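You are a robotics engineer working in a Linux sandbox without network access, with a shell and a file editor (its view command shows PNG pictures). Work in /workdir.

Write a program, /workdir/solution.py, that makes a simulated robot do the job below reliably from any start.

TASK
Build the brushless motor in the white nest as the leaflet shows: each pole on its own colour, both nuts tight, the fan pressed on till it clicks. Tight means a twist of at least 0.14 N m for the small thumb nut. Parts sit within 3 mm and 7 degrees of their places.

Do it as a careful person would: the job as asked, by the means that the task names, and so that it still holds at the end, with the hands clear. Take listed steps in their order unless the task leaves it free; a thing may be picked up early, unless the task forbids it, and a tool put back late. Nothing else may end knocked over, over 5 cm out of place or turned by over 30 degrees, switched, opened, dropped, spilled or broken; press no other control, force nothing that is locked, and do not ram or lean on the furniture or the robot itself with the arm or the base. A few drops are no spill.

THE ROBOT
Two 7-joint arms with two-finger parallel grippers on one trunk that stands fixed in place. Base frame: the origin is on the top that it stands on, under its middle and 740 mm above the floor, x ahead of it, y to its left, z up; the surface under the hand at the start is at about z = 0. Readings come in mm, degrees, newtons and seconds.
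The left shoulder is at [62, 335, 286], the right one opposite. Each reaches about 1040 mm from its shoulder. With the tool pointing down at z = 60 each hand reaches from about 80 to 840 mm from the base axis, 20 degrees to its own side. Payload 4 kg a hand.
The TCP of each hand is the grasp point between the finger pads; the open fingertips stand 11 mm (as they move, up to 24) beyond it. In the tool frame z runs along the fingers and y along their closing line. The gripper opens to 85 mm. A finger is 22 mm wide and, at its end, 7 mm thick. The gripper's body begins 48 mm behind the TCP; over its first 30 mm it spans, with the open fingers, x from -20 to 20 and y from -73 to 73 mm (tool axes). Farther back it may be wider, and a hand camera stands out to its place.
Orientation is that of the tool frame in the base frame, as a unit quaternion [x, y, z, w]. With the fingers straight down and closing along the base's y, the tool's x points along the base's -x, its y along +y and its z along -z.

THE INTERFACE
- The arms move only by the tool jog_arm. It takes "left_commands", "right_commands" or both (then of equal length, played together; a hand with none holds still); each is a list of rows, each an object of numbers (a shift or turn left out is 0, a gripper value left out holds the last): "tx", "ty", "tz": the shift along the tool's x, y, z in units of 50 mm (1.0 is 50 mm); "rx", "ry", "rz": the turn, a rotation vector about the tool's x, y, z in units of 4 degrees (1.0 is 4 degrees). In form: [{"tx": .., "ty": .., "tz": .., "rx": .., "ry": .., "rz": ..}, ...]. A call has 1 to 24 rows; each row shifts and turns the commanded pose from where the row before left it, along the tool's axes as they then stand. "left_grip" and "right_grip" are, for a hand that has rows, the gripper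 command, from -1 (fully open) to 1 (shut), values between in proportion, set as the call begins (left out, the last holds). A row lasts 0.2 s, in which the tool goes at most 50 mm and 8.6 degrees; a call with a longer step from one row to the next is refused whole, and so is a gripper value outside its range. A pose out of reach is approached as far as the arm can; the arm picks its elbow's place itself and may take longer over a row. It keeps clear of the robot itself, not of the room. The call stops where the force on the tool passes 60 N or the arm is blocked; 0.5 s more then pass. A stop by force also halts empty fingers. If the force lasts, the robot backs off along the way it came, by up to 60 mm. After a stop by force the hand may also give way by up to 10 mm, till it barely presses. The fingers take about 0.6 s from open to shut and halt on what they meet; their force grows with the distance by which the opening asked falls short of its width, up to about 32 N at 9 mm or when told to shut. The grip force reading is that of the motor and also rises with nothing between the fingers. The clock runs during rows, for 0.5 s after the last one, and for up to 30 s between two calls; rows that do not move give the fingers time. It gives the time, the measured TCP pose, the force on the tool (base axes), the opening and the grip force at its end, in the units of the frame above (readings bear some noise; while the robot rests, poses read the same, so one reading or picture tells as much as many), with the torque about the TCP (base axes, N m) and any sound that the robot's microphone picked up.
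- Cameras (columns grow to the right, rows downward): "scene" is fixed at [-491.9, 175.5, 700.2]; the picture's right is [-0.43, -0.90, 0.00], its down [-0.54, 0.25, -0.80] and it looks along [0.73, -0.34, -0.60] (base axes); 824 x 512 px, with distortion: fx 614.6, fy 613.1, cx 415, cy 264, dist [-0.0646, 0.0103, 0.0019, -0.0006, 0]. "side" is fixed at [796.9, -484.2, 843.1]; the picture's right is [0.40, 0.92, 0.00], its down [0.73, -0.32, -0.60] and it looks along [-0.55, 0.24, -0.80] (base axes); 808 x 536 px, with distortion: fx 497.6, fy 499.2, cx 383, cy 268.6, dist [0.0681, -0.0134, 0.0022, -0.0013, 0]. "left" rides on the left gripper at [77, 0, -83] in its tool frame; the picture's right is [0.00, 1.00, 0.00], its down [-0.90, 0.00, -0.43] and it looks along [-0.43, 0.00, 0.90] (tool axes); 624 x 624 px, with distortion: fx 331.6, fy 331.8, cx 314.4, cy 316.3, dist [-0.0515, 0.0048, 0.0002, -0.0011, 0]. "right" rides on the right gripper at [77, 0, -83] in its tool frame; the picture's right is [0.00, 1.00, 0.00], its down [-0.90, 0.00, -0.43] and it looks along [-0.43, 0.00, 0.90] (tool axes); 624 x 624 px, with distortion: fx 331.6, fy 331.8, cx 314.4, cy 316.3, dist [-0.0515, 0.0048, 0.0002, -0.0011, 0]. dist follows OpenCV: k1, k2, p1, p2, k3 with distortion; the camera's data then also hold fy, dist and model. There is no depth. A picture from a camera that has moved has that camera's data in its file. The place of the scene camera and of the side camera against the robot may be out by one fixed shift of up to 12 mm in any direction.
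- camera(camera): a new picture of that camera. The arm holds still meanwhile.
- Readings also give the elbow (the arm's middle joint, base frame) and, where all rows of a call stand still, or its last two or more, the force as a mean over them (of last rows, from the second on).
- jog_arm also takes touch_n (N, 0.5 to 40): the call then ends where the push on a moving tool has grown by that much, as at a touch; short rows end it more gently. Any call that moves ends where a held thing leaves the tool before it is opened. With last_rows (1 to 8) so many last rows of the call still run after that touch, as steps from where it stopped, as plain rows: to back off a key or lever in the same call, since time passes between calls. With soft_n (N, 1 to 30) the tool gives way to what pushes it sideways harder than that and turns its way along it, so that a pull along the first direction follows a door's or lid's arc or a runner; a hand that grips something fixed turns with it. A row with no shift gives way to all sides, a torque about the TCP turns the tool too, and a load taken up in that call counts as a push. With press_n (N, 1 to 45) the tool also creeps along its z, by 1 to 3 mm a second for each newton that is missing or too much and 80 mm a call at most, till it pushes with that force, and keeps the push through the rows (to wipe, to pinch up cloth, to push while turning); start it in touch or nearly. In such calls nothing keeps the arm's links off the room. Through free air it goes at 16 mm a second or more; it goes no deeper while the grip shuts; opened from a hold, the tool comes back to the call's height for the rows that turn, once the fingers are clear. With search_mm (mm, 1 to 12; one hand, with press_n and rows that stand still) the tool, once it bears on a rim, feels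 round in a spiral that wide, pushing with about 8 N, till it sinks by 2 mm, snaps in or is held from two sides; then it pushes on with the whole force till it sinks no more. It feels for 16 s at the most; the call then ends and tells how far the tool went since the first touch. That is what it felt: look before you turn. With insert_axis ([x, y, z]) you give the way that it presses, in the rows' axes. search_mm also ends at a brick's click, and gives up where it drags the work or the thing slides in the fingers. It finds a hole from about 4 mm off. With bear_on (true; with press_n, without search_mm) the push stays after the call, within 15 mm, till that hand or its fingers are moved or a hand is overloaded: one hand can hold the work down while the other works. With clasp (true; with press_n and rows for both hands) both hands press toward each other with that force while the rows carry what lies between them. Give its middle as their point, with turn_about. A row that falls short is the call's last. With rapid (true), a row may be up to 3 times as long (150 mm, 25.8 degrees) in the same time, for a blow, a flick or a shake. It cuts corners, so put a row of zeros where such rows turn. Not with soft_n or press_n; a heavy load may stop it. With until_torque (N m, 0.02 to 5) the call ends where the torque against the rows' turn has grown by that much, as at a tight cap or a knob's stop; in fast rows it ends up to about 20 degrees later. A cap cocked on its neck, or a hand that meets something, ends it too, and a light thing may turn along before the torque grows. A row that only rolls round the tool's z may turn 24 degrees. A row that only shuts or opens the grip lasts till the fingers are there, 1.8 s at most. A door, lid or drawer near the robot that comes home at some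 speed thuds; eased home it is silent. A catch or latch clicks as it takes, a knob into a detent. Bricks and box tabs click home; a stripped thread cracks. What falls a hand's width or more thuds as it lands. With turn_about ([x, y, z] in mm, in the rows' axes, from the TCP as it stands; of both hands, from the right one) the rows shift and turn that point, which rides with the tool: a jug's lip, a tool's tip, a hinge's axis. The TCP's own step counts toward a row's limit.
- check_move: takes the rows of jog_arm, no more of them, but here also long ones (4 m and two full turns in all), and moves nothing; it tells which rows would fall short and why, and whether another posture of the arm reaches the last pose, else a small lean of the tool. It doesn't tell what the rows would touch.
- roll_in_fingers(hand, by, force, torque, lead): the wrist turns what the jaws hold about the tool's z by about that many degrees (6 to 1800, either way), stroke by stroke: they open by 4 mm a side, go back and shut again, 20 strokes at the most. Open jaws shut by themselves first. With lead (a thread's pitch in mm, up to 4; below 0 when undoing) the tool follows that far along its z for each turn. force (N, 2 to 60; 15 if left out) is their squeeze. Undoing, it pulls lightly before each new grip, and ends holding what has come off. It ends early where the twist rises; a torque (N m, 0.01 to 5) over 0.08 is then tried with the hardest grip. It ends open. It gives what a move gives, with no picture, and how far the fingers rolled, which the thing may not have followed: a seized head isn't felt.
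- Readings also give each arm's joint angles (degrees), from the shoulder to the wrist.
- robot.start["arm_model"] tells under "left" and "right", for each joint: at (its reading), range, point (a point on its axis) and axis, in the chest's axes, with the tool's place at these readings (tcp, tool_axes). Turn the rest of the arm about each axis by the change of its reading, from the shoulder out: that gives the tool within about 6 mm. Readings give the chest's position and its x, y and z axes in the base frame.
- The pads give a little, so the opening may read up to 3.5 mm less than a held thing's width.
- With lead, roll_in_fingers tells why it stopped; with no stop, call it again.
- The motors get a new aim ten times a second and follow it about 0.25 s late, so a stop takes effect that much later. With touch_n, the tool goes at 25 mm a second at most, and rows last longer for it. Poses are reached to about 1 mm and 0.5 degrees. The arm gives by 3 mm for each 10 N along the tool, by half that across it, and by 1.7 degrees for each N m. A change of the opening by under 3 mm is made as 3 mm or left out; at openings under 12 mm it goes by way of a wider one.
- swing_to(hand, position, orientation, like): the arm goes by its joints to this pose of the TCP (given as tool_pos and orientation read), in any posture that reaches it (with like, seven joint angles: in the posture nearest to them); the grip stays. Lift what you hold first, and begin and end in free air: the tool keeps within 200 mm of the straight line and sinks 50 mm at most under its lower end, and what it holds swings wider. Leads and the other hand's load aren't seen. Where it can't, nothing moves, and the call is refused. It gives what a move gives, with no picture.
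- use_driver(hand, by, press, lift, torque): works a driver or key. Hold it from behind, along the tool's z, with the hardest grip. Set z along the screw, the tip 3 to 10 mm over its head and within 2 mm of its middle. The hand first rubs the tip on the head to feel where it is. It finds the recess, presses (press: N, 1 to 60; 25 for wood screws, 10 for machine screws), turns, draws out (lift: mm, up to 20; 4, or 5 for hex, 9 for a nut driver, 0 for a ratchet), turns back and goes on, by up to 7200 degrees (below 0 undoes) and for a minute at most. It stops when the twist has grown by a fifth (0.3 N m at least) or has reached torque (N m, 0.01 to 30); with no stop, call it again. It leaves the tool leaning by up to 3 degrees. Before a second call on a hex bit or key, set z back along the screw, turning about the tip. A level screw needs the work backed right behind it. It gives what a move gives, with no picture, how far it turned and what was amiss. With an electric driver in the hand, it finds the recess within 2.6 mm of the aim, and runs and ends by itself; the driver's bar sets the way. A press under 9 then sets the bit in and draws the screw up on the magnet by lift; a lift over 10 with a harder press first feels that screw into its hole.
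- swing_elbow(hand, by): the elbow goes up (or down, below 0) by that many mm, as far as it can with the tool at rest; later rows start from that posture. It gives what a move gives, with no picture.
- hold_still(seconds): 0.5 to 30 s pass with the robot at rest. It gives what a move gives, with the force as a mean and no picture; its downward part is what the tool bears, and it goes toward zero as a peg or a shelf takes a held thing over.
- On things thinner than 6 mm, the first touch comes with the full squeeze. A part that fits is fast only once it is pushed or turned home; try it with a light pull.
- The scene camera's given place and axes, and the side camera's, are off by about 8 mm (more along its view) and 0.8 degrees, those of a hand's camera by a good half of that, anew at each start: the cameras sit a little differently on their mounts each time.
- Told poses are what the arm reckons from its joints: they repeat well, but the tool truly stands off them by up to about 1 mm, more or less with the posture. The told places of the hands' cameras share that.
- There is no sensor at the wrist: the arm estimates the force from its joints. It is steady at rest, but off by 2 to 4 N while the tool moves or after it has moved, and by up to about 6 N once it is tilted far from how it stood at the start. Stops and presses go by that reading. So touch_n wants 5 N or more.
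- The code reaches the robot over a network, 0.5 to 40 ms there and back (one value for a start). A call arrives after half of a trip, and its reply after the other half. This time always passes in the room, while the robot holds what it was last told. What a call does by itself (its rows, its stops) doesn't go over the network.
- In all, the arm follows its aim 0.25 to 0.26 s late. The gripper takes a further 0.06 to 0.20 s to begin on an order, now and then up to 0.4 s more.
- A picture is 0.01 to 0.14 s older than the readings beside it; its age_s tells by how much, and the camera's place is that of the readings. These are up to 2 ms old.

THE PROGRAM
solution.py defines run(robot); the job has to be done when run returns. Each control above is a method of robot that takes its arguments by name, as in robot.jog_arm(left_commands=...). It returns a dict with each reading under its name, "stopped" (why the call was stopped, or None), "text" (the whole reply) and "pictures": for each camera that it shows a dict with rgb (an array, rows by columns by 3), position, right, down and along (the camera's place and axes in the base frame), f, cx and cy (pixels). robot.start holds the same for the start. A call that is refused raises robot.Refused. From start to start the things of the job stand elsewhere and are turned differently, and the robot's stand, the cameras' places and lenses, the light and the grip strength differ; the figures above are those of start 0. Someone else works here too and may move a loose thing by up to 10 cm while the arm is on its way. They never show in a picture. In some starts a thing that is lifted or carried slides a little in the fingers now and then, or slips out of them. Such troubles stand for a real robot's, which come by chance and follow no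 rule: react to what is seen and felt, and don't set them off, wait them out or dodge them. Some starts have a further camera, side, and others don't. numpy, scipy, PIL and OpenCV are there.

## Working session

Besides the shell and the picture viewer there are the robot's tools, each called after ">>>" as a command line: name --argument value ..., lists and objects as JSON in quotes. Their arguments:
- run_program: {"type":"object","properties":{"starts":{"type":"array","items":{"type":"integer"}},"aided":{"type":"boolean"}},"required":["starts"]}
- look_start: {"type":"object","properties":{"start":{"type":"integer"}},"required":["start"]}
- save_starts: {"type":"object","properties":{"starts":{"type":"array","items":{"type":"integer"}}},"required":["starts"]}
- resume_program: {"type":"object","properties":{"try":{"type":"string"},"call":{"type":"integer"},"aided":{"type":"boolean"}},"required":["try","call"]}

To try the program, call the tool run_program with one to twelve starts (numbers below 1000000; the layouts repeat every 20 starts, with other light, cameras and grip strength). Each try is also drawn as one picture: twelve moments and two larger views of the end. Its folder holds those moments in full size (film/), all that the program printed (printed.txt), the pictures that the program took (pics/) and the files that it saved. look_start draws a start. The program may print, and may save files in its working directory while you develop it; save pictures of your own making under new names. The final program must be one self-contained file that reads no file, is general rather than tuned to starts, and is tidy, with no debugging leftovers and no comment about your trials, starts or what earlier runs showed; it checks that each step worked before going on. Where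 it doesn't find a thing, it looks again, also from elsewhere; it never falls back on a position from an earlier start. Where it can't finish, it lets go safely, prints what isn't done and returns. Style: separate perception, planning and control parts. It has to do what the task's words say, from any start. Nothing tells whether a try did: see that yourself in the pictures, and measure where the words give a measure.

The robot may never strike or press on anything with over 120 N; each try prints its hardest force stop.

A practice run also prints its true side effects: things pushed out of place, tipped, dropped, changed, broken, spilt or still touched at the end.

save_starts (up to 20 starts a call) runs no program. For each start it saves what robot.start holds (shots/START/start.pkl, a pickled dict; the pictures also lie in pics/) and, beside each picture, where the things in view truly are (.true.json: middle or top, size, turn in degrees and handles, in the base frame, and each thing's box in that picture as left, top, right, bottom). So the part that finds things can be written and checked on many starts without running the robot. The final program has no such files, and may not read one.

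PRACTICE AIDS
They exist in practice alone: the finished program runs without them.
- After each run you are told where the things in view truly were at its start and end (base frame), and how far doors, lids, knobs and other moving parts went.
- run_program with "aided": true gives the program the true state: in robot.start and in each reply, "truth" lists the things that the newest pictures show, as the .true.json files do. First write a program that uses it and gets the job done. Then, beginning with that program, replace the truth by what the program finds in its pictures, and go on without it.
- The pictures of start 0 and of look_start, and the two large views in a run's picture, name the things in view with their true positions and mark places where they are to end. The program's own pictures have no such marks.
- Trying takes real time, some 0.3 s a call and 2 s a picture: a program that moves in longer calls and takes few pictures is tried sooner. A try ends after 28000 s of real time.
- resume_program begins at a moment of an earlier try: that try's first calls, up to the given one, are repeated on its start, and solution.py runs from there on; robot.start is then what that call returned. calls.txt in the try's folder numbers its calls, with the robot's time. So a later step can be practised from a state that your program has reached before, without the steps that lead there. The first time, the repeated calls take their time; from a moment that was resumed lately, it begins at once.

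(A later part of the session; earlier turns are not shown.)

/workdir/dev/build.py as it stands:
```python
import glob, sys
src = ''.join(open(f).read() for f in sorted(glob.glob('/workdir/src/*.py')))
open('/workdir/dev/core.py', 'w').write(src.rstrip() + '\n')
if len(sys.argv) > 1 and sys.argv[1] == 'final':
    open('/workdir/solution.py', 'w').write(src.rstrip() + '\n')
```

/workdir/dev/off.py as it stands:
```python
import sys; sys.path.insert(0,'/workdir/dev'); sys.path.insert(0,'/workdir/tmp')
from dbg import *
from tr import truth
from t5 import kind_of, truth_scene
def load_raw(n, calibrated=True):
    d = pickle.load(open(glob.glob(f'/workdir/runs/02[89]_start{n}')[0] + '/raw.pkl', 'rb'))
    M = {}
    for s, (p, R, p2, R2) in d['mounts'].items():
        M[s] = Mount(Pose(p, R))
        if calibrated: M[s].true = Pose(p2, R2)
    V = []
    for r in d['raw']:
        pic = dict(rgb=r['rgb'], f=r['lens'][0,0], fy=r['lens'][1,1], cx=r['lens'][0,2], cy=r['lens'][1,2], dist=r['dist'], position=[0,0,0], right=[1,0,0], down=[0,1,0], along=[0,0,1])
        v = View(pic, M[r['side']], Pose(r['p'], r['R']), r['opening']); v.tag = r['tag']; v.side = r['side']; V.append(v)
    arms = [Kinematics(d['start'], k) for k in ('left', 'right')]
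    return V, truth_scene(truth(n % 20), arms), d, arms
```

```bash
cd /workdir && cat src/f_job.py
```

```text
# ======================================================================================
# The job
# ======================================================================================

POST_HEIGHT = 340.0
# Where a hand looks over the bench from: distance and bearing from its shoulder, and its turn.
POSTS = ((200, 80, 60), (260, 0, 60), (200, 0, 90), (420, -40, 0), (260, 20, -90), (200, -60, -60), (200, -120, -90))
# Where it looks at the empty nest from: shift to the side, height and turn.
NEST_POSTS = ((0, 230, 0), (0, 130, -75), (45, 130, 0), (0, 90, 0), (-45, 130, 0), (0, 130, 75))
# The shifts to try, in this order, where a part catches on the way into its seat.
SHIFTS = [np.zeros(3)] + [radius * heading(angle + 45 * ring) for ring, radius in enumerate((0.9, 1.3, 2.0))
                          for angle in (0, 180, 90, 270)]
FASTENED = (BEARING, NUT, FAN)      # these are pressed or screwed on, and never taken off again
NUT_TORQUE, NUT_LEAD = 0.2, 0.8
PRESS_FORCE = 50.0
MOST_TRIES = 6                      # in a row that bring the motor no further


class Job:
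    def __init__(self, robot):
        self.robot = robot
        self.hands = [Hand(robot, side) for side in ("left", "right")]
        self.busy = self.hands[0]
        self.scene = Scene([hand.arm.shoulder for hand in self.hands])
        self.steps = []
        self.done = set()           # the seats whose parts sit as they should
        self.surveys = 0

    def build(self):
        """Works through the leaflet; after any trouble it looks again and goes on from there."""
        tries = most_done = 0
        while tries < MOST_TRIES:
            try:
                self.get_free()
                self.get_ready()
                for seats in self.steps:
                    self.fill(seats)
                break
            except (Trouble, self.robot.Refused) as trouble:
                print("Trouble:", trouble)
                tries = 1 if len(self.done) > most_done else tries + 1
                most_done = max(most_done, len(self.done))
        self.stand_clear()
        left = [seat.kind.name for seats in self.steps for seat in seats if seat not in self.done]
        print("The motor is built." if self.steps and not left else "Not done: " + (", ".join(left) or "everything"))

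    def fill(self, seats):
        """Does one step of the leaflet, and checks it part by part."""
        while waiting := [seat for seat in seats if seat not in self.done]:
            seat = next((seat for seat in waiting if seat in self.scene.seated), None)
            if seat is None:
                plan = self.fetch([seat for seat in waiting if not seat.late] or waiting)
                seat, nest = plan.seat, self.put_in(plan.hand, plan.seat, plan.pose)
            else:
                nest = self.come_over(self.busy, seat)
            if seat.kind is NUT:
                self.tighten(self.busy, nest @ seat.pose)
            elif seat.kind in FASTENED:
                self.press_home(self.busy, seat, nest)
            self.done.add(seat)
            self.forget_shunned()
            self.check(self.busy, seats, nest)

    def forget_shunned(self):
        for hand in self.hands:
            hand.arm.shunned = []

    # ---- Looking over the bench ----

    def post(self, hand, radius, azimuth, turn=0.0):
        azimuth, turn = azimuth * hand.arm.sign, turn * hand.arm.sign
        return pointing_down(hand.arm.shoulder + radius * heading(azimuth), azimuth + 180 + turn, 10).at_height(POST_HEIGHT)

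    def nest_post(self, hand, aside, height, turn):
        yaw = bearing_of(self.scene.nest.p - hand.arm.shoulder) + 180
        return pointing_down(self.scene.nest.p + height * UP + aside * heading(yaw + 90), yaw + turn)

    def park(self, hand):
        hand.travel(self.scene, self.post(hand, 280, 100))

    def use(self, hand):
        """Only one hand is over the bench at a time."""
        if self.busy is not hand:
            self.park(self.busy)
        self.busy = hand

    def look_from(self, hand, poses):
        self.use(hand)
        hand.set_opening(0)
        views = []
        for pose in poses:
            with contextlib.suppress(NoWay):
                hand.travel(self.scene, pose)
                views.append(hand.look())
        return views

    def in_turn(self):
        return sorted(self.hands, key=lambda hand: hand is not self.busy)

    def survey(self):
        """Pictures of the whole bench, each time from slightly different places."""
        shift = (0, 12, -12, 6, -6)[self.surveys % 5]
        self.surveys += 1
        views = []
        for hand in self.in_turn():
            poses = [self.post(hand, radius, azimuth + shift, turn) for radius, azimuth, turn in POSTS]
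            if hand.nest is not None:
                poses.append(self.nest_post(hand, 0, 200, -60 * hand.arm.sign))
            views += self.look_from(hand, poses[::-1] if hand is self.busy and hand.nest else poses)
        return views

    def calibrate(self, hand, views):
        """Finds how the hand's camera truly sits, and with it the nest; gives the new pictures."""
        near = self.look_from(hand, [self.nest_post(hand, *post) for post in NEST_POSTS])
        views = near + [view for view in views if view.mount is hand.mount and view.shows(self.scene.nest @ circle(40, NEST_TOP))]
        hand.mount.true = hand.mount.told
        fit = fit_pose(NEST.model, self.scene.nest, views, reaches=(20, 14, 10, 8, 8, 8, 5), mount_freedom=(9, 9, 9, 0.5, 0.5, 0.5))
        if len(near) < 4 or fit.score < 0.6:
            raise Trouble("the pictures of the nest do not agree")
        hand.nest = self.scene.nest = fit.pose
        return near

    def get_ready(self):
        """Finds out where everything is."""
        scene = self.scene
        if scene.bare is None:
            for hand in self.hands:
                hand.move(hand.aim.at_height(max(POST_HEIGHT, hand.aim.p[2])))
            self.use(self.hands[1])
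        astray = self.examine(self.busy) if self.steps else []
        views = self.survey()
        if scene.bare is None:
            scene.find_nest_and_leaflet(views)
            if scene.nest is None or scene.leaflet is None:
                raise Trouble("the nest or the leaflet was not found")
            for hand in self.in_turn():
                views += self.calibrate(hand, views)[:1]
            scene.find_nest_and_leaflet(views, keep_nest=True)
        if scene.find_parts(views, astray) and self.surveys == 1:
            scene.find_parts(views + self.survey(), astray)
        if not self.steps:
            flanges = [thing for thing in scene.loose if thing.kind is FRONT_FLANGE]
            if not flanges:
                raise Trouble("the front flange was not found")
            self.steps = leaflet_steps(pocket_colours(flanges[0], views))

    # ---- Taking a part and setting it down ----

    def fetch(self, seats):
        """Takes the part for one of these seats, by way of free places where need be; gives the plan for it."""
        for _ in range(10):
            plan = plan_carry(self.scene, self.hands, self.busy, seats)
            if plan is None:
                self.forget_shunned()
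                raise Trouble(f"no {seats[0].kind.name} was found that a hand can take")
            try:
                if not self.approach(plan.hand, plan.thing, plan.grip):
                    continue
                self.reach(plan.hand, plan.thing, plan.grip)
            except NoWay:
                continue
            if plan.pushes:
                self.push(plan.hand, plan.thing, plan.pose)
                continue
            self.take(plan.hand, plan.thing, plan.grip)
            if plan.seat is not None:
                return plan
            self.set_down(plan.hand, plan.pose)
        raise Trouble(f"the {seats[0].kind.name} would not come into a good grip")

    def approach(self, hand, thing, grip):
        """Goes near a thing and looks at it; tells whether it lies as the plan took it to."""
        self.use(hand)
        hand.set_opening(grip.opening)
        hand.travel(self.scene, grip.approach(thing))
        view = hand.look()
        doubt = 1.3 if grip.pitch > -25 else 3      # from low down, a part looks much the same either way up
        fit = self.scene.fit_thing(thing, [view], self.scene.in_front(thing, view), (12, 8, 5, 3, 2), doubt)
        if fit.score < 0.45 or fit.length < 30:
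            raise Trouble(f"the {thing.kind.name} is not where it was")
        before, thing.pose = thing.pose, true_to_tabs(thing.kind, fit.pose, view)
        return norm(thing.pose.p - before.p) < 5 and norm(rotvec(thing.pose.R @ before.R.T)) < 8

    def reach(self, hand, thing, grip):
        hand.move(grip.approach(thing))
        try:
            hand.reach_down(grip.tool(thing))
        except NoWay:
            hand.move(grip.approach(thing))
            raise

    def push(self, hand, thing, pose):
        """Slides a thing over the mat to about this pose."""
        start, shift = hand.pose, (pose.p - thing.pose.p) * (1, 1, 0)
        hand.move(hand.aim.shifted(shift), 5, touch_n=10)
        thing.pose = self.scene.on_floor(Thing(thing.kind, thing.pose.shifted(0.95 * (hand.pose.p - start.p)))).pose
        hand.move(hand.pose.shifted(-4 * shift / norm(shift)))
        hand.move(hand.aim.raised(thing.points[:, 2].max() + 15), 15)

    def take(self, hand, thing, grip):
        if not hand.close_on(grip.pinch.width):
            raise Trouble(f"the fingers did not close on the {thing.kind.name}")
        hand.load, hand.stance = grip.held(thing, hand.pose), thing.kind.resting(thing.pose.R)
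        self.scene.loose.remove(thing)
        self.measure_load(hand, hand.look(), lifted=False)
        hand.move(hand.aim.raised(35 if thing.kind is ROTOR else 14))

    def measure_load(self, hand, view, lifted):
        """Finds how the part sits in the fingers: closing shifts it sideways, and later it may sink or turn."""
        load, tool = hand.load, view.tool
        axes = upright((0, 0, 0), tool.yaw).R
        freedom = (0.15, 0.1, 3, 0, 0, 2) if lifted else (2, 0.5, 0.1, 0, 0, 2)
        fit = fit_pose(load.kind.outlines(tool @ load.pose), tool @ load.pose, [view], freedom, (8, 6, 4, 2.5, 2), axes=axes)
        if fit.score > 0.4:
            load.pose = tool.inv @ true_to_tabs(load.kind, fit.pose, view)

    def carry(self, hand, pose, others):
        """Brings the held part over a pose or, where no way leads there, over one of the others; gives that pose."""
        for _ in range(6):
            if pose := pose or easiest_end(self.scene, hand, others):
                with contextlib.suppress(NoWay):
                    hand.travel(self.scene, hover_pose(self.scene, hand.load, pose))
                    return pose
            pose = None
        raise Trouble(f"no way was found for the {hand.load.kind.name}")

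    def set_down(self, hand, pose=None):
        """Sets the held part down on the mat, at this pose or any free one."""
        pose = self.carry(hand, pose, places_aside(self.scene, hand))
        self.measure_load(hand, hand.look(), lifted=True)
        hand.home_in((pose @ hand.load.pose.inv).raised(5))
        if not hand.feel_down(12, step=1.0):
            raise Trouble(f"the {hand.load.kind.name} did not touch the mat")
        self.scene.loose.append(Thing(hand.load.kind, landing(hand.load.kind, pose)))
        depth = fingertip(0) - (hand.load.points[:, 2].min() - 8)
        hand.release(12)
        hand.move(hand.aim @ Pose((0, 0, -depth)), 15)

    # ---- Fitting a part ----

    def put_in(self, hand, seat, pose):
        """Puts the held part into its seat; gives the nest's pose as the hand finds it from there."""
        scene = self.scene
        pose = self.carry(hand, pose, seat.poses(scene.nest))
        view = hand.look()
        self.measure_load(hand, view, lifted=True)
        nest = scene.nest_in([view], hand.nest, Thing(seat.kind, view.tool @ hand.load.pose))
        pose = nest @ scene.nest.inv @ pose
        for either in self.hands:
            either.sounds = ""
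        self.lower(hand, seat, pose, nest)
        scene.seated[seat] = Thing(seat.kind, pose)
        if seat.kind is not NUT:
            hand.release(6)
        return nest

    def lower(self, hand, seat, pose, nest):
        """Lowers the held part to a pose, feeling about where it catches on the way."""
        height, play, rest = seat.entry + 3, seat.play, hand.force[2]
        tool = pose @ hand.load.pose.inv
        if any(map(seat.adjoins, self.scene.seated)):
            # The gap is wider further out. The fingertips land on the neighbours, and the pole slides on by itself.
            hand.home_in(tool.shifted(3 * nest.R @ seat.pose.R[:, 0]).raised(height))
            hand.feel_down(height - 17)
            height, play = hand.pose.p[2] - tool.p[2], 13
        for shift in SHIFTS:
            hand.home_in(tool.shifted(shift).raised(height))
            hand.feel_down(height + 3)
            started = seat.kind is BEARING and hand.push_to(tool.shifted(shift), 14, rest) > 1
            height = hand.pose.p[2] - tool.p[2]
            if started or height < play:
                return
            hand.move(hand.pose.raised(2))
            self.measure_load(hand, hand.look(), lifted=True)
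            tool, height = pose @ hand.load.pose.inv, height + 1
        raise Trouble(f"the {seat.kind.name} does not go into its seat")

    def come_over(self, hand, seat):
        """Goes above a part that is in its seat but not yet fast; gives the nest's pose as found from there."""
        above = self.nest_post(hand, 0, seat.pose.p[2] + seat.entry + seat.kind.height + 40, 0)
        hand.travel(self.scene, above.shifted(self.scene.nest.R @ seat.pose.p * (1, 1, 0)))
        return self.scene.nest_in([hand.look()], hand.nest)

    def tighten(self, hand, place):
        """Runs a nut down its stud till the twist is reached twice in a row."""
        if hand.load is not None:
            hand.roll(by=270, lead=NUT_LEAD, torque=NUT_TORQUE)
        tight = 0
        for _ in range(10):
            hand.set_opening(30)
            hand.reach_down(pointing_down(place @ (0, 0, fingertip(20) + 3), hand.pose.yaw))
            tight = tight + 1 if "torque" in hand.roll(by=540, lead=NUT_LEAD, torque=NUT_TORQUE) else 0
            if tight == 2:
                return
            if hand.opening < 10:
                break
        raise Trouble("the nut does not get tight")

    def press_home(self, hand, seat, nest):
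        """Presses the bearing down with a fingertip on each side of the shaft, or the fan by its hub."""
        kind, opening = seat.kind, 10 if seat.kind is BEARING else 0
        tool = Pose(nest @ seat.pose @ (0, 0, kind.height + fingertip(opening)), hand.aim.R)
        hand.move(hand.pose.at_height(tool.p[2] + seat.entry + 5), 15)
        hand.set_opening(opening)
        hand.home_in(tool.raised(seat.entry + 2))
        rest = hand.force[2]
        hand.feel_down(seat.entry + 5)
        hand.push_to(tool, PRESS_FORCE, rest)
        if abs(hand.pose.p[2] - tool.p[2]) > 2.5:
            raise Trouble(f"the {kind.name} did not go home")
        if kind is FAN and not any(either.sounds for either in self.hands):
            raise Trouble("the fan did not click")

    # ---- Checking the motor ----

    def check(self, hand, seats, nest):
        """Takes the fingers up off the motor and makes sure that the parts of this step sit right."""
        top = max(thing.points[:, 2].max() for thing in self.scene.built)
        hand.move(hand.pose.at_height(max(hand.pose.p[2] + 5, top + fingertip(0) + 12)), 15)
        view, done = hand.look(), set(self.done)
        if not all(shows_in_place(seat.kind, nest @ seat.pose, view) for seat in done.intersection(seats)):
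            self.examine(hand, seats)
            if not done <= self.done:
                raise Trouble(f"a {next(iter(done - self.done)).kind.name} is not in its seat")

    def examine(self, hand, seats=None):
        """Inspects the step in hand and sets leaning poles upright; gives the parts that are astray even so."""
        seats = seats or next((seats for seats in self.steps if not self.done.issuperset(seats)), self.steps[-1])
        nest, astray = self.inspect(hand, seats)
        leaning = [seat for seat, thing in astray.items() if thing.kind in POLES.values() and thing.bottom < 50
                   and all(other.kind is not ROTOR for other in self.scene.built)]
        for seat in leaning:
            self.straighten(hand, seat, nest)
        return list((self.inspect(hand, seats)[1] if leaning else astray).values())

    def inspect(self, hand, seats):
        """Looks at the motor from three sides, at one step and at what shows below it.

        Gives the nest's pose, and for each seat on which a part sits askew that part.
        """
        scene = self.scene
        top = max(seat.pose.p[2] + seat.entry + seat.kind.height for seat in [*scene.seated, *seats])
        views = self.look_from(hand, [self.nest_post(hand, 0, top + 32, turn) for turn in (0, -75, 75)])
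        if len(views) < 2:
            raise Trouble("the motor could not be looked at")
        nest, astray = scene.nest_in(views, hand.nest), {}
        for seats in self.steps[self.steps.index(seats)::-1]:
            found = {seat: find_over(seat.kind, nest @ seat.pose, seat.entry, views) for seat in seats}
            for seat, pose in found.items():
                if thing := self.judge(seat, nest @ seat.pose, pose):
                    astray[seat] = thing
            if any(found.values()) and seats[0].kind is not ROTOR:
                break
        return nest, astray

    def judge(self, seat, place, pose):
        """Notes whether a seat is filled, from the pose at which its part was seen; gives a part that is astray."""
        kind = seat.kind
        home = pose is not None and displacement(kind, pose, place) < 2.8
        started = pose is not None and kind in FASTENED and norm(pose.p[:2] - place.p[:2]) < 2.5
        if not home:
            self.done.discard(seat)
        elif kind not in FASTENED:
            self.done.add(seat)
        if home or started:
            self.scene.seated[seat] = Thing(kind, place)
            return None
        self.scene.seated.pop(seat, None)
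        top = kind.height * UP
        return pose and Thing(kind, upright(pose @ top - top, pose.yaw))

    def straighten(self, hand, seat, nest):
        """Pushes a pole that leans outwards back upright, slowly, with the pad of one open finger."""
        outwards = nest.R @ seat.pose.R[:, 0]
        turn = wrap(bearing_of(outwards) + 90 - self.nest_post(hand, 0, 0, 0).yaw, 180)
        tool = Pose(nest @ (0, 0, 64 + fingertip(85)) - 42.5 * outwards, self.nest_post(hand, 0, 0, turn).R)
        hand.set_opening(85)
        hand.travel(self.scene, tool.shifted(50 * outwards).raised(60))
        hand.reach_down(tool.shifted(50 * outwards))
        hand.move(tool.shifted(25.3 * outwards), 1, touch_n=8)
        hand.move(tool.shifted(35 * outwards), 3)
        hand.move(hand.aim.raised(60), 15)

    # ---- Getting out of trouble ----

    def get_free(self):
        """Takes the working hand up and empties it, so that the bench can be looked over."""
        hand = self.busy
        hand.jog([{}, {}])
        if hand.load is None:
            hand.set_opening(max(hand.opening + 4, min(hand.width + 6, hand.opening + 18)))
        lowest = hand.pose.p[2] - fingertip(0) - (0 if hand.load is None else hand.load.kind.height)
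        hand.move(hand.pose.raised(max(135 - lowest, 0)), 15)
        if hand.load is not None:
            self.set_down(hand)

    def stand_clear(self):
        with contextlib.suppress(Trouble, self.robot.Refused):
            self.get_free()
            self.park(self.busy)


def run(robot):
    Job(robot).build()
```

```bash
cd /workdir && ls tmp/*.py | tr '\n' ' ' && cat tmp/why.py && cat dev/old.py && cat tmp/u13.py tmp/x8.py && ls -t tmp/*.py | head -8
```

```text
tmp/e1.py tmp/e2.py tmp/e3.py tmp/e4.py tmp/e5.py tmp/e6.py tmp/e7.py tmp/e8.py tmp/e9.py tmp/ed.py tmp/mc.py tmp/mc1.py tmp/mont.py tmp/mont2.py tmp/p1.py tmp/sm.py tmp/t1.py tmp/t2.py tmp/t3.py tmp/t4.py tmp/t5.py tmp/t6.py tmp/t7.py tmp/tr.py tmp/u1.py tmp/u10.py tmp/u11.py tmp/u12.py tmp/u13.py tmp/u2.py tmp/u3.py tmp/u4.py tmp/u5.py tmp/u6.py tmp/u7.py tmp/u8.py tmp/u9.py tmp/v1.py tmp/v10.py tmp/v11.py tmp/v12.py tmp/v13.py tmp/v14.py tmp/v15.py tmp/v16.py tmp/v17.py tmp/v2.py tmp/v3.py tmp/v4.py tmp/v5.py tmp/v6.py tmp/v7.py tmp/v8.py tmp/v9.py tmp/w1.py tmp/w10.py tmp/w11.py tmp/w12.py tmp/w13.py tmp/w14.py tmp/w15.py tmp/w16.py tmp/w17.py tmp/w18.py tmp/w19.py tmp/w2.py tmp/w3.py tmp/w4.py tmp/w5.py tmp/w6.py tmp/w7.py tmp/w8.py tmp/w9.py tmp/why.py tmp/x1.py tmp/x10.py tmp/x11.py tmp/x12.py tmp/x13.py tmp/x2.py tmp/x3.py tmp/x4.py tmp/x5.py tmp/x6.py tmp/x7.py tmp/x8.py tmp/x9.py import sys; sys.path.insert(0,'/workdir/dev')
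from drops2 import *
from old import state, views_of, seats_of
def why(scene,arm,thing,grip):
    tool, approach = grip.tool(thing), grip.approach(thing)
    postures = list(itertools.takewhile(arm.can_use, map(arm.posture, (tool, approach, tool.raised(30)))))
    if len(postures) < 3 or np.ptp(postures, axis=0)[6] > 40: return 'reach'
    obstacles = scene.obstacles(arm, without=[thing]); out=''
    for penalty, grip in enumerate((grip, *grip.tighter(thing))):
        tool = grip.tool(thing)
        fingers, body = (tool @ points for points in hand_shape(round(grip.opening)))
        sweeper = Sweeper(arm, obstacles, grip.opening)
        out+=f' [body-thing {distance_to(thing.blocks, body).min():.1f} body z {body[:,2].min():.1f} fing z {fingers[:,2].min():.1f} at {sweeper.at_pose(tool):.1f} line {sweeper.along_line(tool, approach):.1f} post {sweeper.at_posture(postures[1]):.1f} lift {Sweeper(arm, obstacles, grip.pinch.width).along_line(tool, tool.raised(30)):.1f}]'
    return out
def report(job,th,pitches=(0,30,50,-30)):
    for h in job.hands:
        h.arm.shunned=[]
        for g in grips_on(th,th.kind.pinches,pitches):
            w=why(job.scene,h.arm,th,g)
            if w!='reach': print(h.side[0],g.pinch.width,g.pinch.centre,g.pinch.skew,g.side,g.pitch,w)
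"""offline access to a practice run without shots.pkl"""
from drops import *
import json
def state(run, n): return pickle.load(open(rundir(run) + f'/st/{n}.pkl', 'rb'))['job']
def views_of(run, job, a, b):
    d = rundir(run); rows = {int(l.split()[0]): l for l in open(d + '/moves.txt')}; out = []
    calls = [k for k in range(1, max(rows) + 2) if k not in rows]
    files = sorted((f for f in glob.glob(d + '/pics/*.json') if not os.path.basename(f).startswith('000')), key=lambda f: int(os.path.basename(f).split('_')[0]))
    for n, f in zip(calls, files):
        if a <= n <= b:
            side = f[:-5].split('_')[-1]; pic = json.load(open(f)); pic['rgb'] = cv2.imread(f[:-5] + '.png')[..., ::-1].copy(); m = job.hands[side == 'right'].mount
            last = rows[max(k for k in rows if k < n and rows[k].split()[2] == side[0])]
            v = View(pic, m, camera_pose(pic) @ m.told.inv, float(re.search(r' w (\S+)', last).group(1))); v.n = n; v.side = side; out.append(v)
    return out
def seats_of(job, name): return [s for seats in job.steps for s in seats if s.kind.name == name]
def shots_of(run, a, b):
    d = rundir(run); L = pickle.load(open(d + '/light.pkl', 'rb')); out = []
    files = sorted((f for f in glob.glob(d + '/pics/*.json') if not os.path.basename(f).startswith('000')), key=lambda f: int(os.path.basename(f).split('_')[0]))
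    mounts = {}
    for (n, side, pose, opening, true, truth), f in zip(L['shots'], files):
        if a <= n <= b:
            pic = json.load(open(f)); pic['rgb'] = cv2.imread(f[:-5] + '.png')[..., ::-1].copy()
            m = mounts.setdefault(side, Mount(pose.inv @ camera_pose(pic))); m.true = true
            v = View(pic, m, pose, opening); v.n, v.side, v.truth = n, side, truth; out.append(v)
    return out
def fits_of(run, n): return [f for f in pickle.load(open(rundir(run) + '/light.pkl', 'rb'))['fits'] if f['n'] == n]
import sys,time,collections; sys.path.insert(0,'/workdir/dev')
from off import *
class H:
    def __init__(s,arm): s.arm=arm; s.joints=arm.posture(pointing_down(arm.shoulder+400*heading(-40*arm.sign),180-40*arm.sign).at_height(300)); s.pose=arm.forward(s.joints)[0]
for n in map(int,sys.argv[1:]):
  V,ts,d,arms=load_raw(n); S=[v for v in V if v.tag=='survey']
  sc=Scene(ts.shoulders); sc.nest,sc.leaflet=ts.nest,ts.leaflet
  miss=sc.find_parts(S,[]); hands=[H(a) for a in arms]; busy=hands[0]; out=f'{n} {[k.name for k in miss] or ""}'; T=0
  for k in miss: sc.loose+=[t for t in ts.loose if t.kind is k and not any(t.overlaps(o) for o in sc.loose)]
  for step in leaflet_steps(list(PAINTS)):
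    step=list(step)
    while step:
      t0=time.time(); p=plan_carry(sc,hands,busy,[q for q in step if not q.late] or step); dt=time.time()-t0; T+=dt
      if p is None: out+=f' | NONE {step[0].kind.name} {dt:.0f}s'; break
      busy=p.hand; seat=p.thing; p.final=p.seat
      if not p.final or p.cost>30: out+=f' | {seat.kind.name} {p.hand.arm.sign} {p.thing.middle[:2].astype(int)}->{p.pose.p[:2].astype(int)} t{p.pose.tilt:.0f} pitch{p.grip.pitch} w{p.grip.pinch.width}/{p.grip.opening:.0f} c{p.cost:.0f} {dt:.0f}s'
      if p.final: sc.loose.remove(p.thing); sc.seated[p.seat]=Thing(seat.kind,p.pose); step.remove(p.seat)
      sh=sum(len(a.shunned) for a in arms); out+=f' (shun {sh} {seat.kind.name})'*(sh>0)
      for a in arms: a.shunned=[]
      p.thing.pose=landing(seat.kind,p.pose)
  print(out,f'[{T:.0f}s]',flush=True)
import sys,time; sys.path.insert(0,'/workdir/dev')
from off import *
ims=[]
for n in map(int,sys.argv[1:]):
  V,ts,d,arms=load_raw(n); S=[v for v in V if v.tag=='survey']; t0=time.time()
  sc=Scene(ts.shoulders); sc.nest,sc.leaflet=ts.nest,ts.leaflet
  miss=sc.find_parts(S,[]); out=''
  for th in sc.loose:
    m=min((t for t in ts.loose if t.kind is th.kind),key=lambda t:norm(t.middle-th.middle)); e=th.middle-m.middle
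    dy=wrap(th.pose.yaw-m.pose.yaw,th.kind.period) if th.stands and th.kind.period>30 else 0
    if norm(e)>2.5 or abs(dy)>5 or th.stands!=m.stands: out+=f' {th.kind.name}{e.round(1)}{dy:.0f}'
  print(n,f'{time.time()-t0:.1f}s',[k.name for k in miss] or '',out,[(b.pose.p[:2].round().tolist(),b.half.round().tolist()) for b in sc.bins],flush=True)
  im=np.dstack([sc.bare*200]*3).astype(np.uint8)
  for b in sc.bins: im[b.distance(grid_places()+UP)<0,0]=255
  ims.append(cv2.resize(np.ascontiguousarray(im[::-1,::-1]),None,fx=.4,fy=.4,interpolation=cv2.INTER_AREA))
save(ims,5)
tmp/e4.py
tmp/e3.py
tmp/w19.py
tmp/w18.py
tmp/w17.py
tmp/why.py
tmp/p1.py
tmp/e2.py
```

```bash
cd /workdir && cat dev/trial.py dev/drops2.py dev/sol_trial.py tmp/sm.py
```

```text
"""Runs core.Job with logs; the job itself never sees the truth."""
from dbg import *
import core, sys, re, time, copyreg, traceback
sys.path.insert(0, '/workdir/tmp')
ALL = {k.name: k for k in vars(core).values() if isinstance(k, Kind)} | {k.name: k for k in KINDS}
def kind_named(n): return ALL[n]
copyreg.pickle(Kind, lambda k: (kind_named, (k.name,)))
class Spy(Counter):
    t = 0
    def __getattr__(s, name):
        f = Counter.__getattr__(s, name)
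        def call(**k):
            r = f(**k)
            if name == 'roll_in_fingers' and not os.path.exists('roll.txt'): open('roll.txt', 'w').write(str(list(r)) + r['text'])
            if name != 'camera':
                s.t = r['time_s']
                side = k.get('hand') or ('left' if 'left_commands' in k else 'right')
                opts = {a: (round(v, 2) if isinstance(v, float) else v) for a, v in k.items() if not a.endswith('commands') and a not in ('hand', 'position', 'orientation', 'like')}
                line = f"{s.n} {name[:5]} {side[0]} {opts or ''} at {np.array(r[side + '_tool_pos'])} F {np.array(r[side + '_wrist_force'])} w {r[side + '_gripper_width']} t {r['time_s']} {(r['stopped'] or '')[:90]} {r.get('heard') or ''}"
                with open('moves.txt', 'a') as o: print(line, file=o)
                if r.get('heard') or (r['stopped'] and 'touch_n' not in k): log('  !', line[:260])
            return r
        return call
def near_truth(spy, thing):
    key = thing.kind.name.split(); c = [t for t in spy.truth or [] if key[-1] in t['name'] and (key[-1] not in ('pole', 'flange') or key[0] in t['name'])]
    return min(c, key=lambda t: norm(np.array(t['centre']) - thing.middle), default=None)
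def vs_truth(spy, thing):
    t = near_truth(spy, thing)
    if t is None: return ''
    dy = wrap(t['yaw'] - thing.pose.yaw, thing.kind.period) if thing.kind.period >= 30 and thing.stands else 0
    return f"truth-est {(np.array(t['centre']) - thing.middle).round(1)} dyaw {dy:.0f} tilt {t['tilt']:.0f}"
class Trial:
    def __init__(s, robot, state=None, cls=Job):
        s.spy = spy = Spy(robot); s.shots = []; s.fits = []; s.t0 = time.time()
        if state:
            st = pickle.load(open(state, 'rb')); s.job = st['job']; s.job.__class__ = cls; spy.n = st['n']; s.job.robot = spy
            for h in s.job.hands: h.robot = spy
        else: s.job = cls(spy)
        look = Hand.look
        def spy_look(h):
            v = look(h); v.n = spy.n; v.side = h.side; s.shots.append((spy.n, h.side, h.pose, h.opening, h.mount.true, spy.truth)); return v
        Hand.look = spy_look
        fit0 = core.fit_pose; s.quiet = 0; s.recent = []; s.best = lambda: f's{max(s.recent):.2f}'
        def spy_fit(model, pose, views, *a, **k):
            f = fit0(model, pose, views, *a, **k)
            s.last = f'{((f.pose.p - pose.p) @ upright((0,0,0), views[0].tool.yaw).R).round(1)} {wrap(f.pose.yaw - pose.yaw):.1f}deg s{f.score:.2f} l{f.length:.0f}' if len(views) else ''; s.recent.append(f.score)
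            if not s.quiet and len(views) == 1:
                v = views[0]; name = ([q.name for q in ALL.values() if q.model is model or q.side is model] + ['model'])[0]
                who = sys._getframe(1).f_code.co_name
                if who == 'fit_level': return f
                s.fits.append(dict(n=v.n, name=name, who=who, start=pose, pose=f.pose, score=f.score, length=f.length, hiders=k.get('hiders', ())))
                if who != 'fit_thing' and who != '<listcomp>':
                    log(f'    {v.n} {who} {name}: {((f.pose.p - pose.p) @ upright((0,0,0), v.tool.yaw).R).round(1)} {wrap(f.pose.yaw - pose.yaw):.1f}deg s{f.score:.2f} l{f.length:.0f}')
            return f
        core.fit_pose = spy_fit
        ft = Scene.fit_thing
        def spy_ft(sc, thing, views, *a, **k):
            f = ft(sc, thing, views, *a, **k)
            if not s.quiet: log(f'    {views[0].n} look {thing.kind.name}: {(f.pose.p - thing.pose.p).round(1)} {norm(rotvec(f.pose.R @ thing.pose.R.T)):.0f}deg s{f.score:.2f} l{f.length:.0f}', vs_truth(spy, Thing(thing.kind, f.pose)))
            return f
        Scene.fit_thing = spy_ft
        def wrap_method(owner, name, before=None, after=None, quiet=False):
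            if not hasattr(owner, name): return
            f = getattr(owner, name)
            def g(*a, **k):
                if before: before(*a, **k)
                s.quiet += quiet
                try: r = f(*a, **k)
                finally: s.quiet -= quiet
                if after: after(r, *a, **k)
                return r
            setattr(owner, name, g)
        s.wrap = wrap_method
        wrap_method(Scene, 'find_parts', quiet=True, after=lambda r, sc, v, k: log('parts', spy.n, 'missing', [k.name for k in r], 'lying', [(t.kind.name, t.middle.round()) for t in sc.loose if not t.stands]))
        wrap_method(Scene, 'find_nest_and_leaflet', quiet=True)
        wrap_method(Job, 'calibrate', after=lambda r, j, h, v: log('calib', h.side, h.nest.p.round(1), (h.mount.true.p - h.mount.told.p).round(1), len(r)))
        wrap_method(core, 'plan_carry', after=lambda p, *a: p and log(f"--- {spy.n} t{spy.t:.0f} {p.thing.kind.name} {p.hand.side[0]} {p.thing.middle.round()} " + ('' if p.seat else f'-> stop {p.pose.p.round()} tilt {p.pose.tilt:.0f} ') + f"pitch {p.grip.pitch} lev{p.grip.level:.0f} w{p.grip.pinch.width}/{p.grip.opening:.0f} c{p.cost:.0f}"))
        wrap_method(Job, 'fetch', before=lambda j, seats: s.save())
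        wrap_method(Job, 'get_free', before=lambda j: spy.n and (s.save(), log('FREE', spy.n)))
        wrap_method(Job, 'straighten', before=lambda j, h, seat, n: log('STRAIGHTEN', spy.n, seat.kind.name))
        wrap_method(core, 'pocket_colours', after=lambda r, *a: log('pockets', r))
        wrap_method(core, 'shows_in_place', quiet=True, after=lambda r, k, p, v: log(f'    {spy.n} check {k.name} {r} {s.last}', vs_truth(spy, Thing(k, p))) if not r or k.count == 1 or k is NUT else None)
        wrap_method(core, 'find_over', quiet=True, after=lambda r, k, p, h, v: log(f'    {spy.n} inspect {k.name}', None if r is None else f'{(r.p - p.p).round(1)} tilt {r.tilt:.1f} d{displacement(k, r, p):.1f}', s.best(), vs_truth(spy, Thing(k, p))), before=lambda *a: s.recent.clear())
        wrap_method(Hand, 'close_on', after=lambda r, h, w: log(f'    {spy.n} width {h.opening}'))
        s.goal = None
        wrap_method(Job, 'lower', before=lambda j, h, seat, pose, *a: setattr(s, 'goal', pose @ h.load.pose.inv), after=lambda *a: setattr(s, 'goal', None))
        wrap_method(Hand, 'feel_down', after=lambda r, h, *a, **k: log(f"    {spy.n} feel {'hit' if r else 'free'} {((h.pose.p - s.goal.p) @ upright((0,0,0), h.pose.yaw).R).round(1) if s.goal else h.pose.p} F{h.force.round()}"))
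        wrap_method(Hand, 'push_to', after=lambda r, h, g, *a, **k: log(f"    {spy.n} pushed by {r:.1f} {(h.pose.p - g.p).round(1)} F{h.force.round()}"))
        wrap_method(Hand, 'roll', after=lambda r, h, *a, **k: log(f"    {spy.n} roll z {h.pose.p[2]:.1f} yaw {h.pose.yaw:.0f} {r[:60]}", {k: v for k, v in h.reply.items() if 'roll' in k or 'turn' in k}))
        core.print = lambda *a: (log('PRINT', spy.n, *a), print(spy.n, *a))
    def save(s):
        j = s.job; j.robot = None
        keep = [h.reply for h in j.hands]
        for h in j.hands: h.robot = None; h.reply = {k: v for k, v in h.reply.items() if k != 'pictures'}
        os.makedirs('st', exist_ok=True); pickle.dump(dict(job=j, n=s.spy.n), open(f'st/{s.spy.n}.pkl', 'wb'))
        j.robot = s.spy
        for h, r in zip(j.hands, keep): h.robot = s.spy; h.reply = r
    def end(s):
        pickle.dump(dict(shots=s.shots, fits=s.fits), open('light.pkl', 'wb'))
        log(f'END {s.spy.n} t{s.spy.t:.0f} real {time.time() - s.t0:.0f}')
    def go(s, f=None):
        try: (f or s.job.build)()
        except Exception: log(traceback.format_exc()); print('CRASH')
        s.end()
"""Practice only: the whole job, but a few parts are let fall on their way to test the recovery."""
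from trial import *
SETS = [['thumb nut', 'connection ring', 'rotor'], ['thumb nut', 'fan', 'housing'], ['connection ring', 'bearing', 'rear flange'],
        ['thumb nut', 'fan', 'rotor'], ['connection ring', 'fan', 'bearing'], ['thumb nut', 'housing', 'rear flange']]
class Drops2(Job):
    names = None
    def build(s):
        if s.names is None:
            n = int(os.getcwd().split('start')[-1].split('/')[0]); s.names = list(s.sets.get(n, [])); s.rng = np.random.default_rng(n)
        Job.build(s)
    def put_in(s, hand, seat, pose):
        if seat.kind.name not in s.names: return Job.put_in(s, hand, seat, pose)
        s.names.remove(seat.kind.name); rng = s.rng
        hover = hover_pose(s.scene, hand.load, pose); a = hand.pose
        for _ in range(20):
            p = a.p + rng.uniform(0.1, 0.7) * (hover.p - a.p); p[2] = max(a.p[2] + 30, rng.uniform(90, 190))
            if norm(p[:2] - s.scene.nest.p[:2]) < 90: continue
            try: hand.travel(s.scene, Pose(p, rot(*(rng.uniform(0, 8) * heading(rng.uniform(0, 360)))) @ a.R)); break
            except NoWay: pass
        d = hover.p - a.p; d = (d / norm(d) * (1, 1, 0) * rng.uniform(3, 10)) @ hand.pose.R / 50
        hand.load = None; log('DROP', s.robot.n, seat.kind.name, hand.pose.p.round())
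        hand.jog([dict(tx=d[0], ty=d[1], tz=d[2])] * 4 + [{}] * 4, grip=float(np.clip(1 - (hand.opening + 12) / 42.5, -1, 1)))
        hand.aim = hand.pose; s.forget_shunned()
        raise Trouble('dropped ' + seat.kind.name)
import sys
sys.path.insert(0, '/workdir/dev')
from trial import *
def run(robot):
    Trial(robot).go()
"""short digest of runs"""
import sys,re,glob
for d in sorted(sum((glob.glob(f'/workdir/runs/{a}*') for a in sys.argv[1:]),[])):
    L=open(d+'/log.txt').read().splitlines(); print('==',d.split('/')[-1],L[-1]); cur=''; shown=False; feels=0
    for l in L:
        if l.startswith('---'): cur=l; shown=False; feels=0
        m=re.search(r' s(\d\.\d\d)',l); low=m and float(m.group(1))<0.55 and 'inspect' not in l
        if 'feel hit' in l: feels+=1
        odd=low or l.startswith(('PRINT','STRAIGHT','Trace','  File')) or 'Error' in l or (l.startswith('parts') and 'missing []' not in l) or 'False' in l or '-> stop' in l or (l.startswith('  !') and 'torque' not in l and 'snap' not in l) or ('feel hit' in l and feels>1+('bearing' in cur or 'fan' in cur))
        if odd:
            if not shown and l!=cur: print(cur[:110])
            shown=True; print(l[:150])
```

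```bash
cd /workdir && cat tmp/e4.py tmp/w19.py; python3 dev/build.py; (timeout 560 python3 tmp/u13.py 63 64 71 73 74 77 61 69 > tmp/u13.out 2>&1 &) ; timeout 500 python3 tmp/x8.py 60 63 64 71 73 74 77; cat tmp/u13.out
```

```text
import sys; sys.path.insert(0,'/workdir/tmp')
from ed import *
f='d_plan.py'
sub(f,'''        for level in () if self.pinch.skew else (1.0, 5.6, 10.6):
''','''        for level in LEVELS if self.pinch.width and not self.pinch.skew else ():
''')
sub(f,'''PITCHES = (''','''LEVELS = (1.0, 5.6, 10.6)   # heights at which the fingertips clear the mat, the tray and the nest's plate
PITCHES = (''')
sub(f,'''less open, and then above the tray or the plate of the nest."""''','''less open, and then less deep."""''')
sub(f,'''    scene, held = scene.with_moved(plan.thing, None), grip.held(plan.thing, tool)
''','''    if plan.pushes:
        return True
    scene, held = scene.with_moved(plan.thing, None), grip.held(plan.thing, tool)
''')
sub(f,'''    """One carry: a hand takes a thing by a grip and brings it to a pose, in its seat or at a stop on the way."""

    def __init__(self, cost, hand, thing, grip, pose, seat=None):
        self.cost, self.hand, self.thing, self.grip, self.pose, self.seat = cost, hand, thing, grip, pose, seat
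''','''    """A hand takes a thing by a grip, or pushes it, and brings it to a pose: its seat or a stop on the way."""

    def __init__(self, cost, hand, thing, grip, pose, seat=None):
        self.cost, self.hand, self.thing, self.grip, self.pose, self.seat = cost, hand, thing, grip, pose, seat
        self.pushes = grip.opening == 0
''')
between(f,'def plan_carry(',None,'''def plans_to_push(scene, hands, thing):
    """The ways to push a thing into the open with the back of the shut fingers."""
    offsets = (thing.points - thing.middle) * (1, 1, 0)
    for hand, angle, length in itertools.product(hands, range(0, 360, 20), (40, 70, 100)):
        way, sweeper = heading(angle), Sweeper(hand.arm, scene.obstacles(hand.arm, without=[thing]), 0)
        gaps = [sweeper.gap(thing.points + shift * way) for shift in range(0, length + 1, 10)]
        if gaps[-1] < 20 or min(gaps) < min(gaps[0], 2) - 1 or not grid_at(scene.bare, thing.middle + (length + 30) * way):
            continue
        behind = thing.middle * (1, 1, 0) + ((offsets @ way).min() - 16) * way
        ahead = thing.points[(np.abs(offsets @ heading(angle + 90)) < 11) & (offsets @ way < 0), 2]
        for level, side in itertools.product([level + 1 for level in LEVELS if np.any(ahead > level + 4)], (1, -1)):
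            grip = Grip(Pinch(thing.pose.inv @ (behind + (level + PAD_DEPTH) * UP), way @ thing.pose.R, 0), side, 0, 0)
            start, rated = grip.tool(thing), rate_grip(scene, hand.arm, thing, grip)
            end = start.shifted(length * way)
            if rated and hand.arm.can_use(hand.arm.posture_near(end, rated[1])) and sweeper.along_line(start, end) >= 1.5:
                yield Plan(rated[0] + length / 4 + level - min(gaps[-1], 40) / 4, hand, thing, grip, thing.pose.shifted(length * way))


def plan_carry(scene, hands, busy, seats):
    """The next carry towards filling one of these seats; a change of hands costs a little."""
    wanted = [(thing, seat) for seat in seats for thing in scene.loose if thing.kind is seat.kind]
    means = [*(functools.partial(plans_by_stops, scene, hands, stops=stops) for stops in (0, 1, 2)),
             lambda thing, _: plans_to_make_room(scene, hands, thing), lambda thing, _: plans_to_push(scene, hands, thing)]
    for plans_for in means:
        for _ in range(12):
            plans = [plan for thing, seat in wanted for plan in plans_for(thing, seat)]
            if not plans:
                break
            plan = min(plans, key=lambda plan: plan.cost + 8 * (plan.hand is not busy))
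            if ways_are_clear(scene, plan):
                return plan
    return None


''')
f='f_job.py'
sub(f,'''                self.take(plan.hand, plan.thing, plan.grip)
            except NoWay:
                continue
            if plan.seat is not None:
                return plan
            self.set_down(plan.hand, plan.pose)
''','''                self.reach(plan.hand, plan.thing, plan.grip)
            except NoWay:
                continue
            if plan.pushes:
                self.push(plan.hand, plan.thing, plan.pose)
                continue
            self.take(plan.hand, plan.thing, plan.grip)
            if plan.seat is not None:
                return plan
            self.set_down(plan.hand, plan.pose)
''')
sub(f,'''    def take(self, hand, thing, grip):
        hand.move(grip.approach(thing))
''','''    def reach(self, hand, thing, grip):
        hand.move(grip.approach(thing))
''')
sub(f,'''            raise
        if not hand.close_on(''','''            raise

    def push(self, hand, thing, pose):
        """Slides a thing over the mat to about this pose."""
        start, shift = hand.pose, (pose.p - thing.pose.p) * (1, 1, 0)
        hand.move(hand.aim.shifted(shift), 5, touch_n=10)
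        thing.pose = self.scene.on_floor(Thing(thing.kind, thing.pose.shifted(0.95 * (hand.pose.p - start.p)))).pose
        hand.move(hand.pose.shifted(-4 * shift / norm(shift)))
        hand.move(hand.aim.raised(thing.points[:, 2].max() + 15), 15)

    def take(self, hand, thing, grip):
        if not hand.close_on(''')
import sys; sys.path.insert(0,'/workdir/tmp')
from why import *
from old import *
D=[]
for run,ns in (('040_start181',(312,319)),('040_start189',(340,391,398,403)),('040_start191',(560,567,572))):
    for n in ns:
        v=shots_of(run,n,n)[0]; f=fits_of(run,n)[0]; D.append((v,f['pose']))
magnet, sleeve, collar = cylinder(11.4, 33, 55.5), cylinder(7, 26, 33), cylinder(3.6, 56, 72.5)
ims=[draw(v,[([],p)],centre=p@(0,0,50),size=330,sc=1.2) for v,p in D]; save(ims,3)
for name,m in dict(PALE=PALE,NOT_GREEN=NOT_GREEN,DARK=DARK,dull=dull,red=tone(1,0,0),nb=tone(.5,-1,.5)).items():
  for r,rc in((2.45,3.6),(2.9,4.2),(2.0,3)):
    M=[Outline(magnet,m,None,[sleeve,collar]),Outline(sleeve,m,None,[magnet]),Outline(cylinder(rc,56,72.5),m,None,[magnet]),Outline(cylinder(r,0,28),m,None,[sleeve]),Outline(cylinder(r,70,100),m,None,[collar])]
    print(name,r,residuals(M,D))
60 23.9s   [([256.0, 470.0], [88.0, 126.0]), ([-48.0, 707.0], [51.0, 110.0])]
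63 29.6s   [([715.0, 548.0], [136.0, 73.0]), ([715.0, -445.0], [123.0, 73.0])]
64 32.8s   yellow pole[ 1.4 -2.4  0.2]-0 [([715.0, 553.0], [139.0, 73.0]), ([714.0, -448.0], [124.0, 74.0])]
71 42.1s   yellow pole[ 2.5 -0.9  0.3]0 [([716.0, 522.0], [110.0, 72.0]), ([714.0, -444.0], [122.0, 74.0])]
73 38.4s   red pole[-0.4  0.5  0. ]6 [([621.0, 544.0], [136.0, 81.0]), ([642.0, -429.0], [100.0, 136.0])]
74 35.2s   red pole[-3.5  1.3  0.2]-1 red pole[-2.2  1.1  0.2]0 blue pole[-3.8  0.3 -0. ]0 connection ring[-3.1 -0.7 -0.1]0 [([715.0, 550.0], [73.0, 138.0]), ([713.0, -443.0], [123.0, 75.0])]
77 46.1s   [([680.0, 569.0], [110.0, 71.0]), ([668.0, -388.0], [75.0, 122.0])]
63  | red pole 1 [ 256 -160]->[ 130 -140] t0 pitch-20 w24/40 c31 3s | thumb nut -1 [ 149 -315]->[170 -60] t0 pitch-40 w20/36 c29 25s [70s]
64  | red pole 1 [ 243 -134]->[ 130 -160] t0 pitch-20 w24/40 c21 2s | fan -1 [128 231]->[ 90 120] t0 pitch-10 w44/60 c15 23s [83s]
```

```bash
cd /workdir && for r in 183 184 191; do echo $r; ls runs/040_start$r/st | sort -n | tr '\n' ' '; echo; done; grep -n "PRINT\|DROP" runs/040_start184/log.txt | tail -8; grep -n "PRINT\|DROP" runs/040_start191/log.txt | tail -12; cat tmp/u13.out
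```

```text
183
69.pkl 91.pkl 113.pkl 135.pkl 160.pkl 185.pkl 211.pkl 256.pkl 303.pkl 348.pkl 394.pkl 440.pkl 
184
69.pkl 94.pkl 107.pkl 153.pkl 196.pkl 218.pkl 240.pkl 290.pkl 302.pkl 350.pkl 375.pkl 429.pkl 498.pkl 527.pkl 545.pkl 590.pkl 621.pkl 668.pkl 671.pkl 717.pkl 742.pkl 765.pkl 779.pkl 824.pkl 875.pkl 893.pkl 940.pkl 949.pkl 994.pkl 998.pkl 1045.pkl 1091.pkl 1136.pkl 
191
70.pkl 98.pkl 120.pkl 141.pkl 153.pkl 198.pkl 231.pkl 256.pkl 283.pkl 367.pkl 388.pkl 407.pkl 470.pkl 510.pkl 557.pkl 588.pkl 634.pkl 637.pkl 707.pkl 
233:DROP 892 rear flange [ 284. -134.  153.]
235:PRINT 893 Trouble: dropped rear flange
244:PRINT 949 Trouble: the fingers did not close on the rear flange
251:PRINT 998 Trouble: no rear flange was found that a hand can take
256:PRINT 1045 Trouble: no rear flange was found that a hand can take
261:PRINT 1091 Trouble: no rear flange was found that a hand can take
266:PRINT 1136 Trouble: no rear flange was found that a hand can take
268:PRINT 1141 Not done: rear flange, thumb nut, thumb nut, fan
34:PRINT 153 Trouble: the red pole slipped out of the fingers
108:DROP 406 connection ring [328. 142. 170.]
110:PRINT 407 Trouble: dropped connection ring
130:PRINT 470 Trouble: no yellow pole was found that a hand can take
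139:PRINT 510 Trouble: the arm was stopped on its way
164:PRINT 588 Trouble: a rotor is not in its seat
176:PRINT 637 Trouble: the rotor is not where it was
195:PRINT 707 Trouble: no blue pole was found that a hand can take
197:PRINT 712 Not done: blue pole, rotor, connection ring, housing, bearing, rear flange, thumb nut, thumb nut, fan
63  | red pole 1 [ 256 -160]->[ 130 -140] t0 pitch-20 w24/40 c31 3s | thumb nut -1 [ 149 -315]->[170 -60] t0 pitch-40 w20/36 c29 25s [70s]
64  | red pole 1 [ 243 -134]->[ 130 -160] t0 pitch-20 w24/40 c21 2s | fan -1 [128 231]->[ 90 120] t0 pitch-10 w44/60 c15 23s [83s]
```

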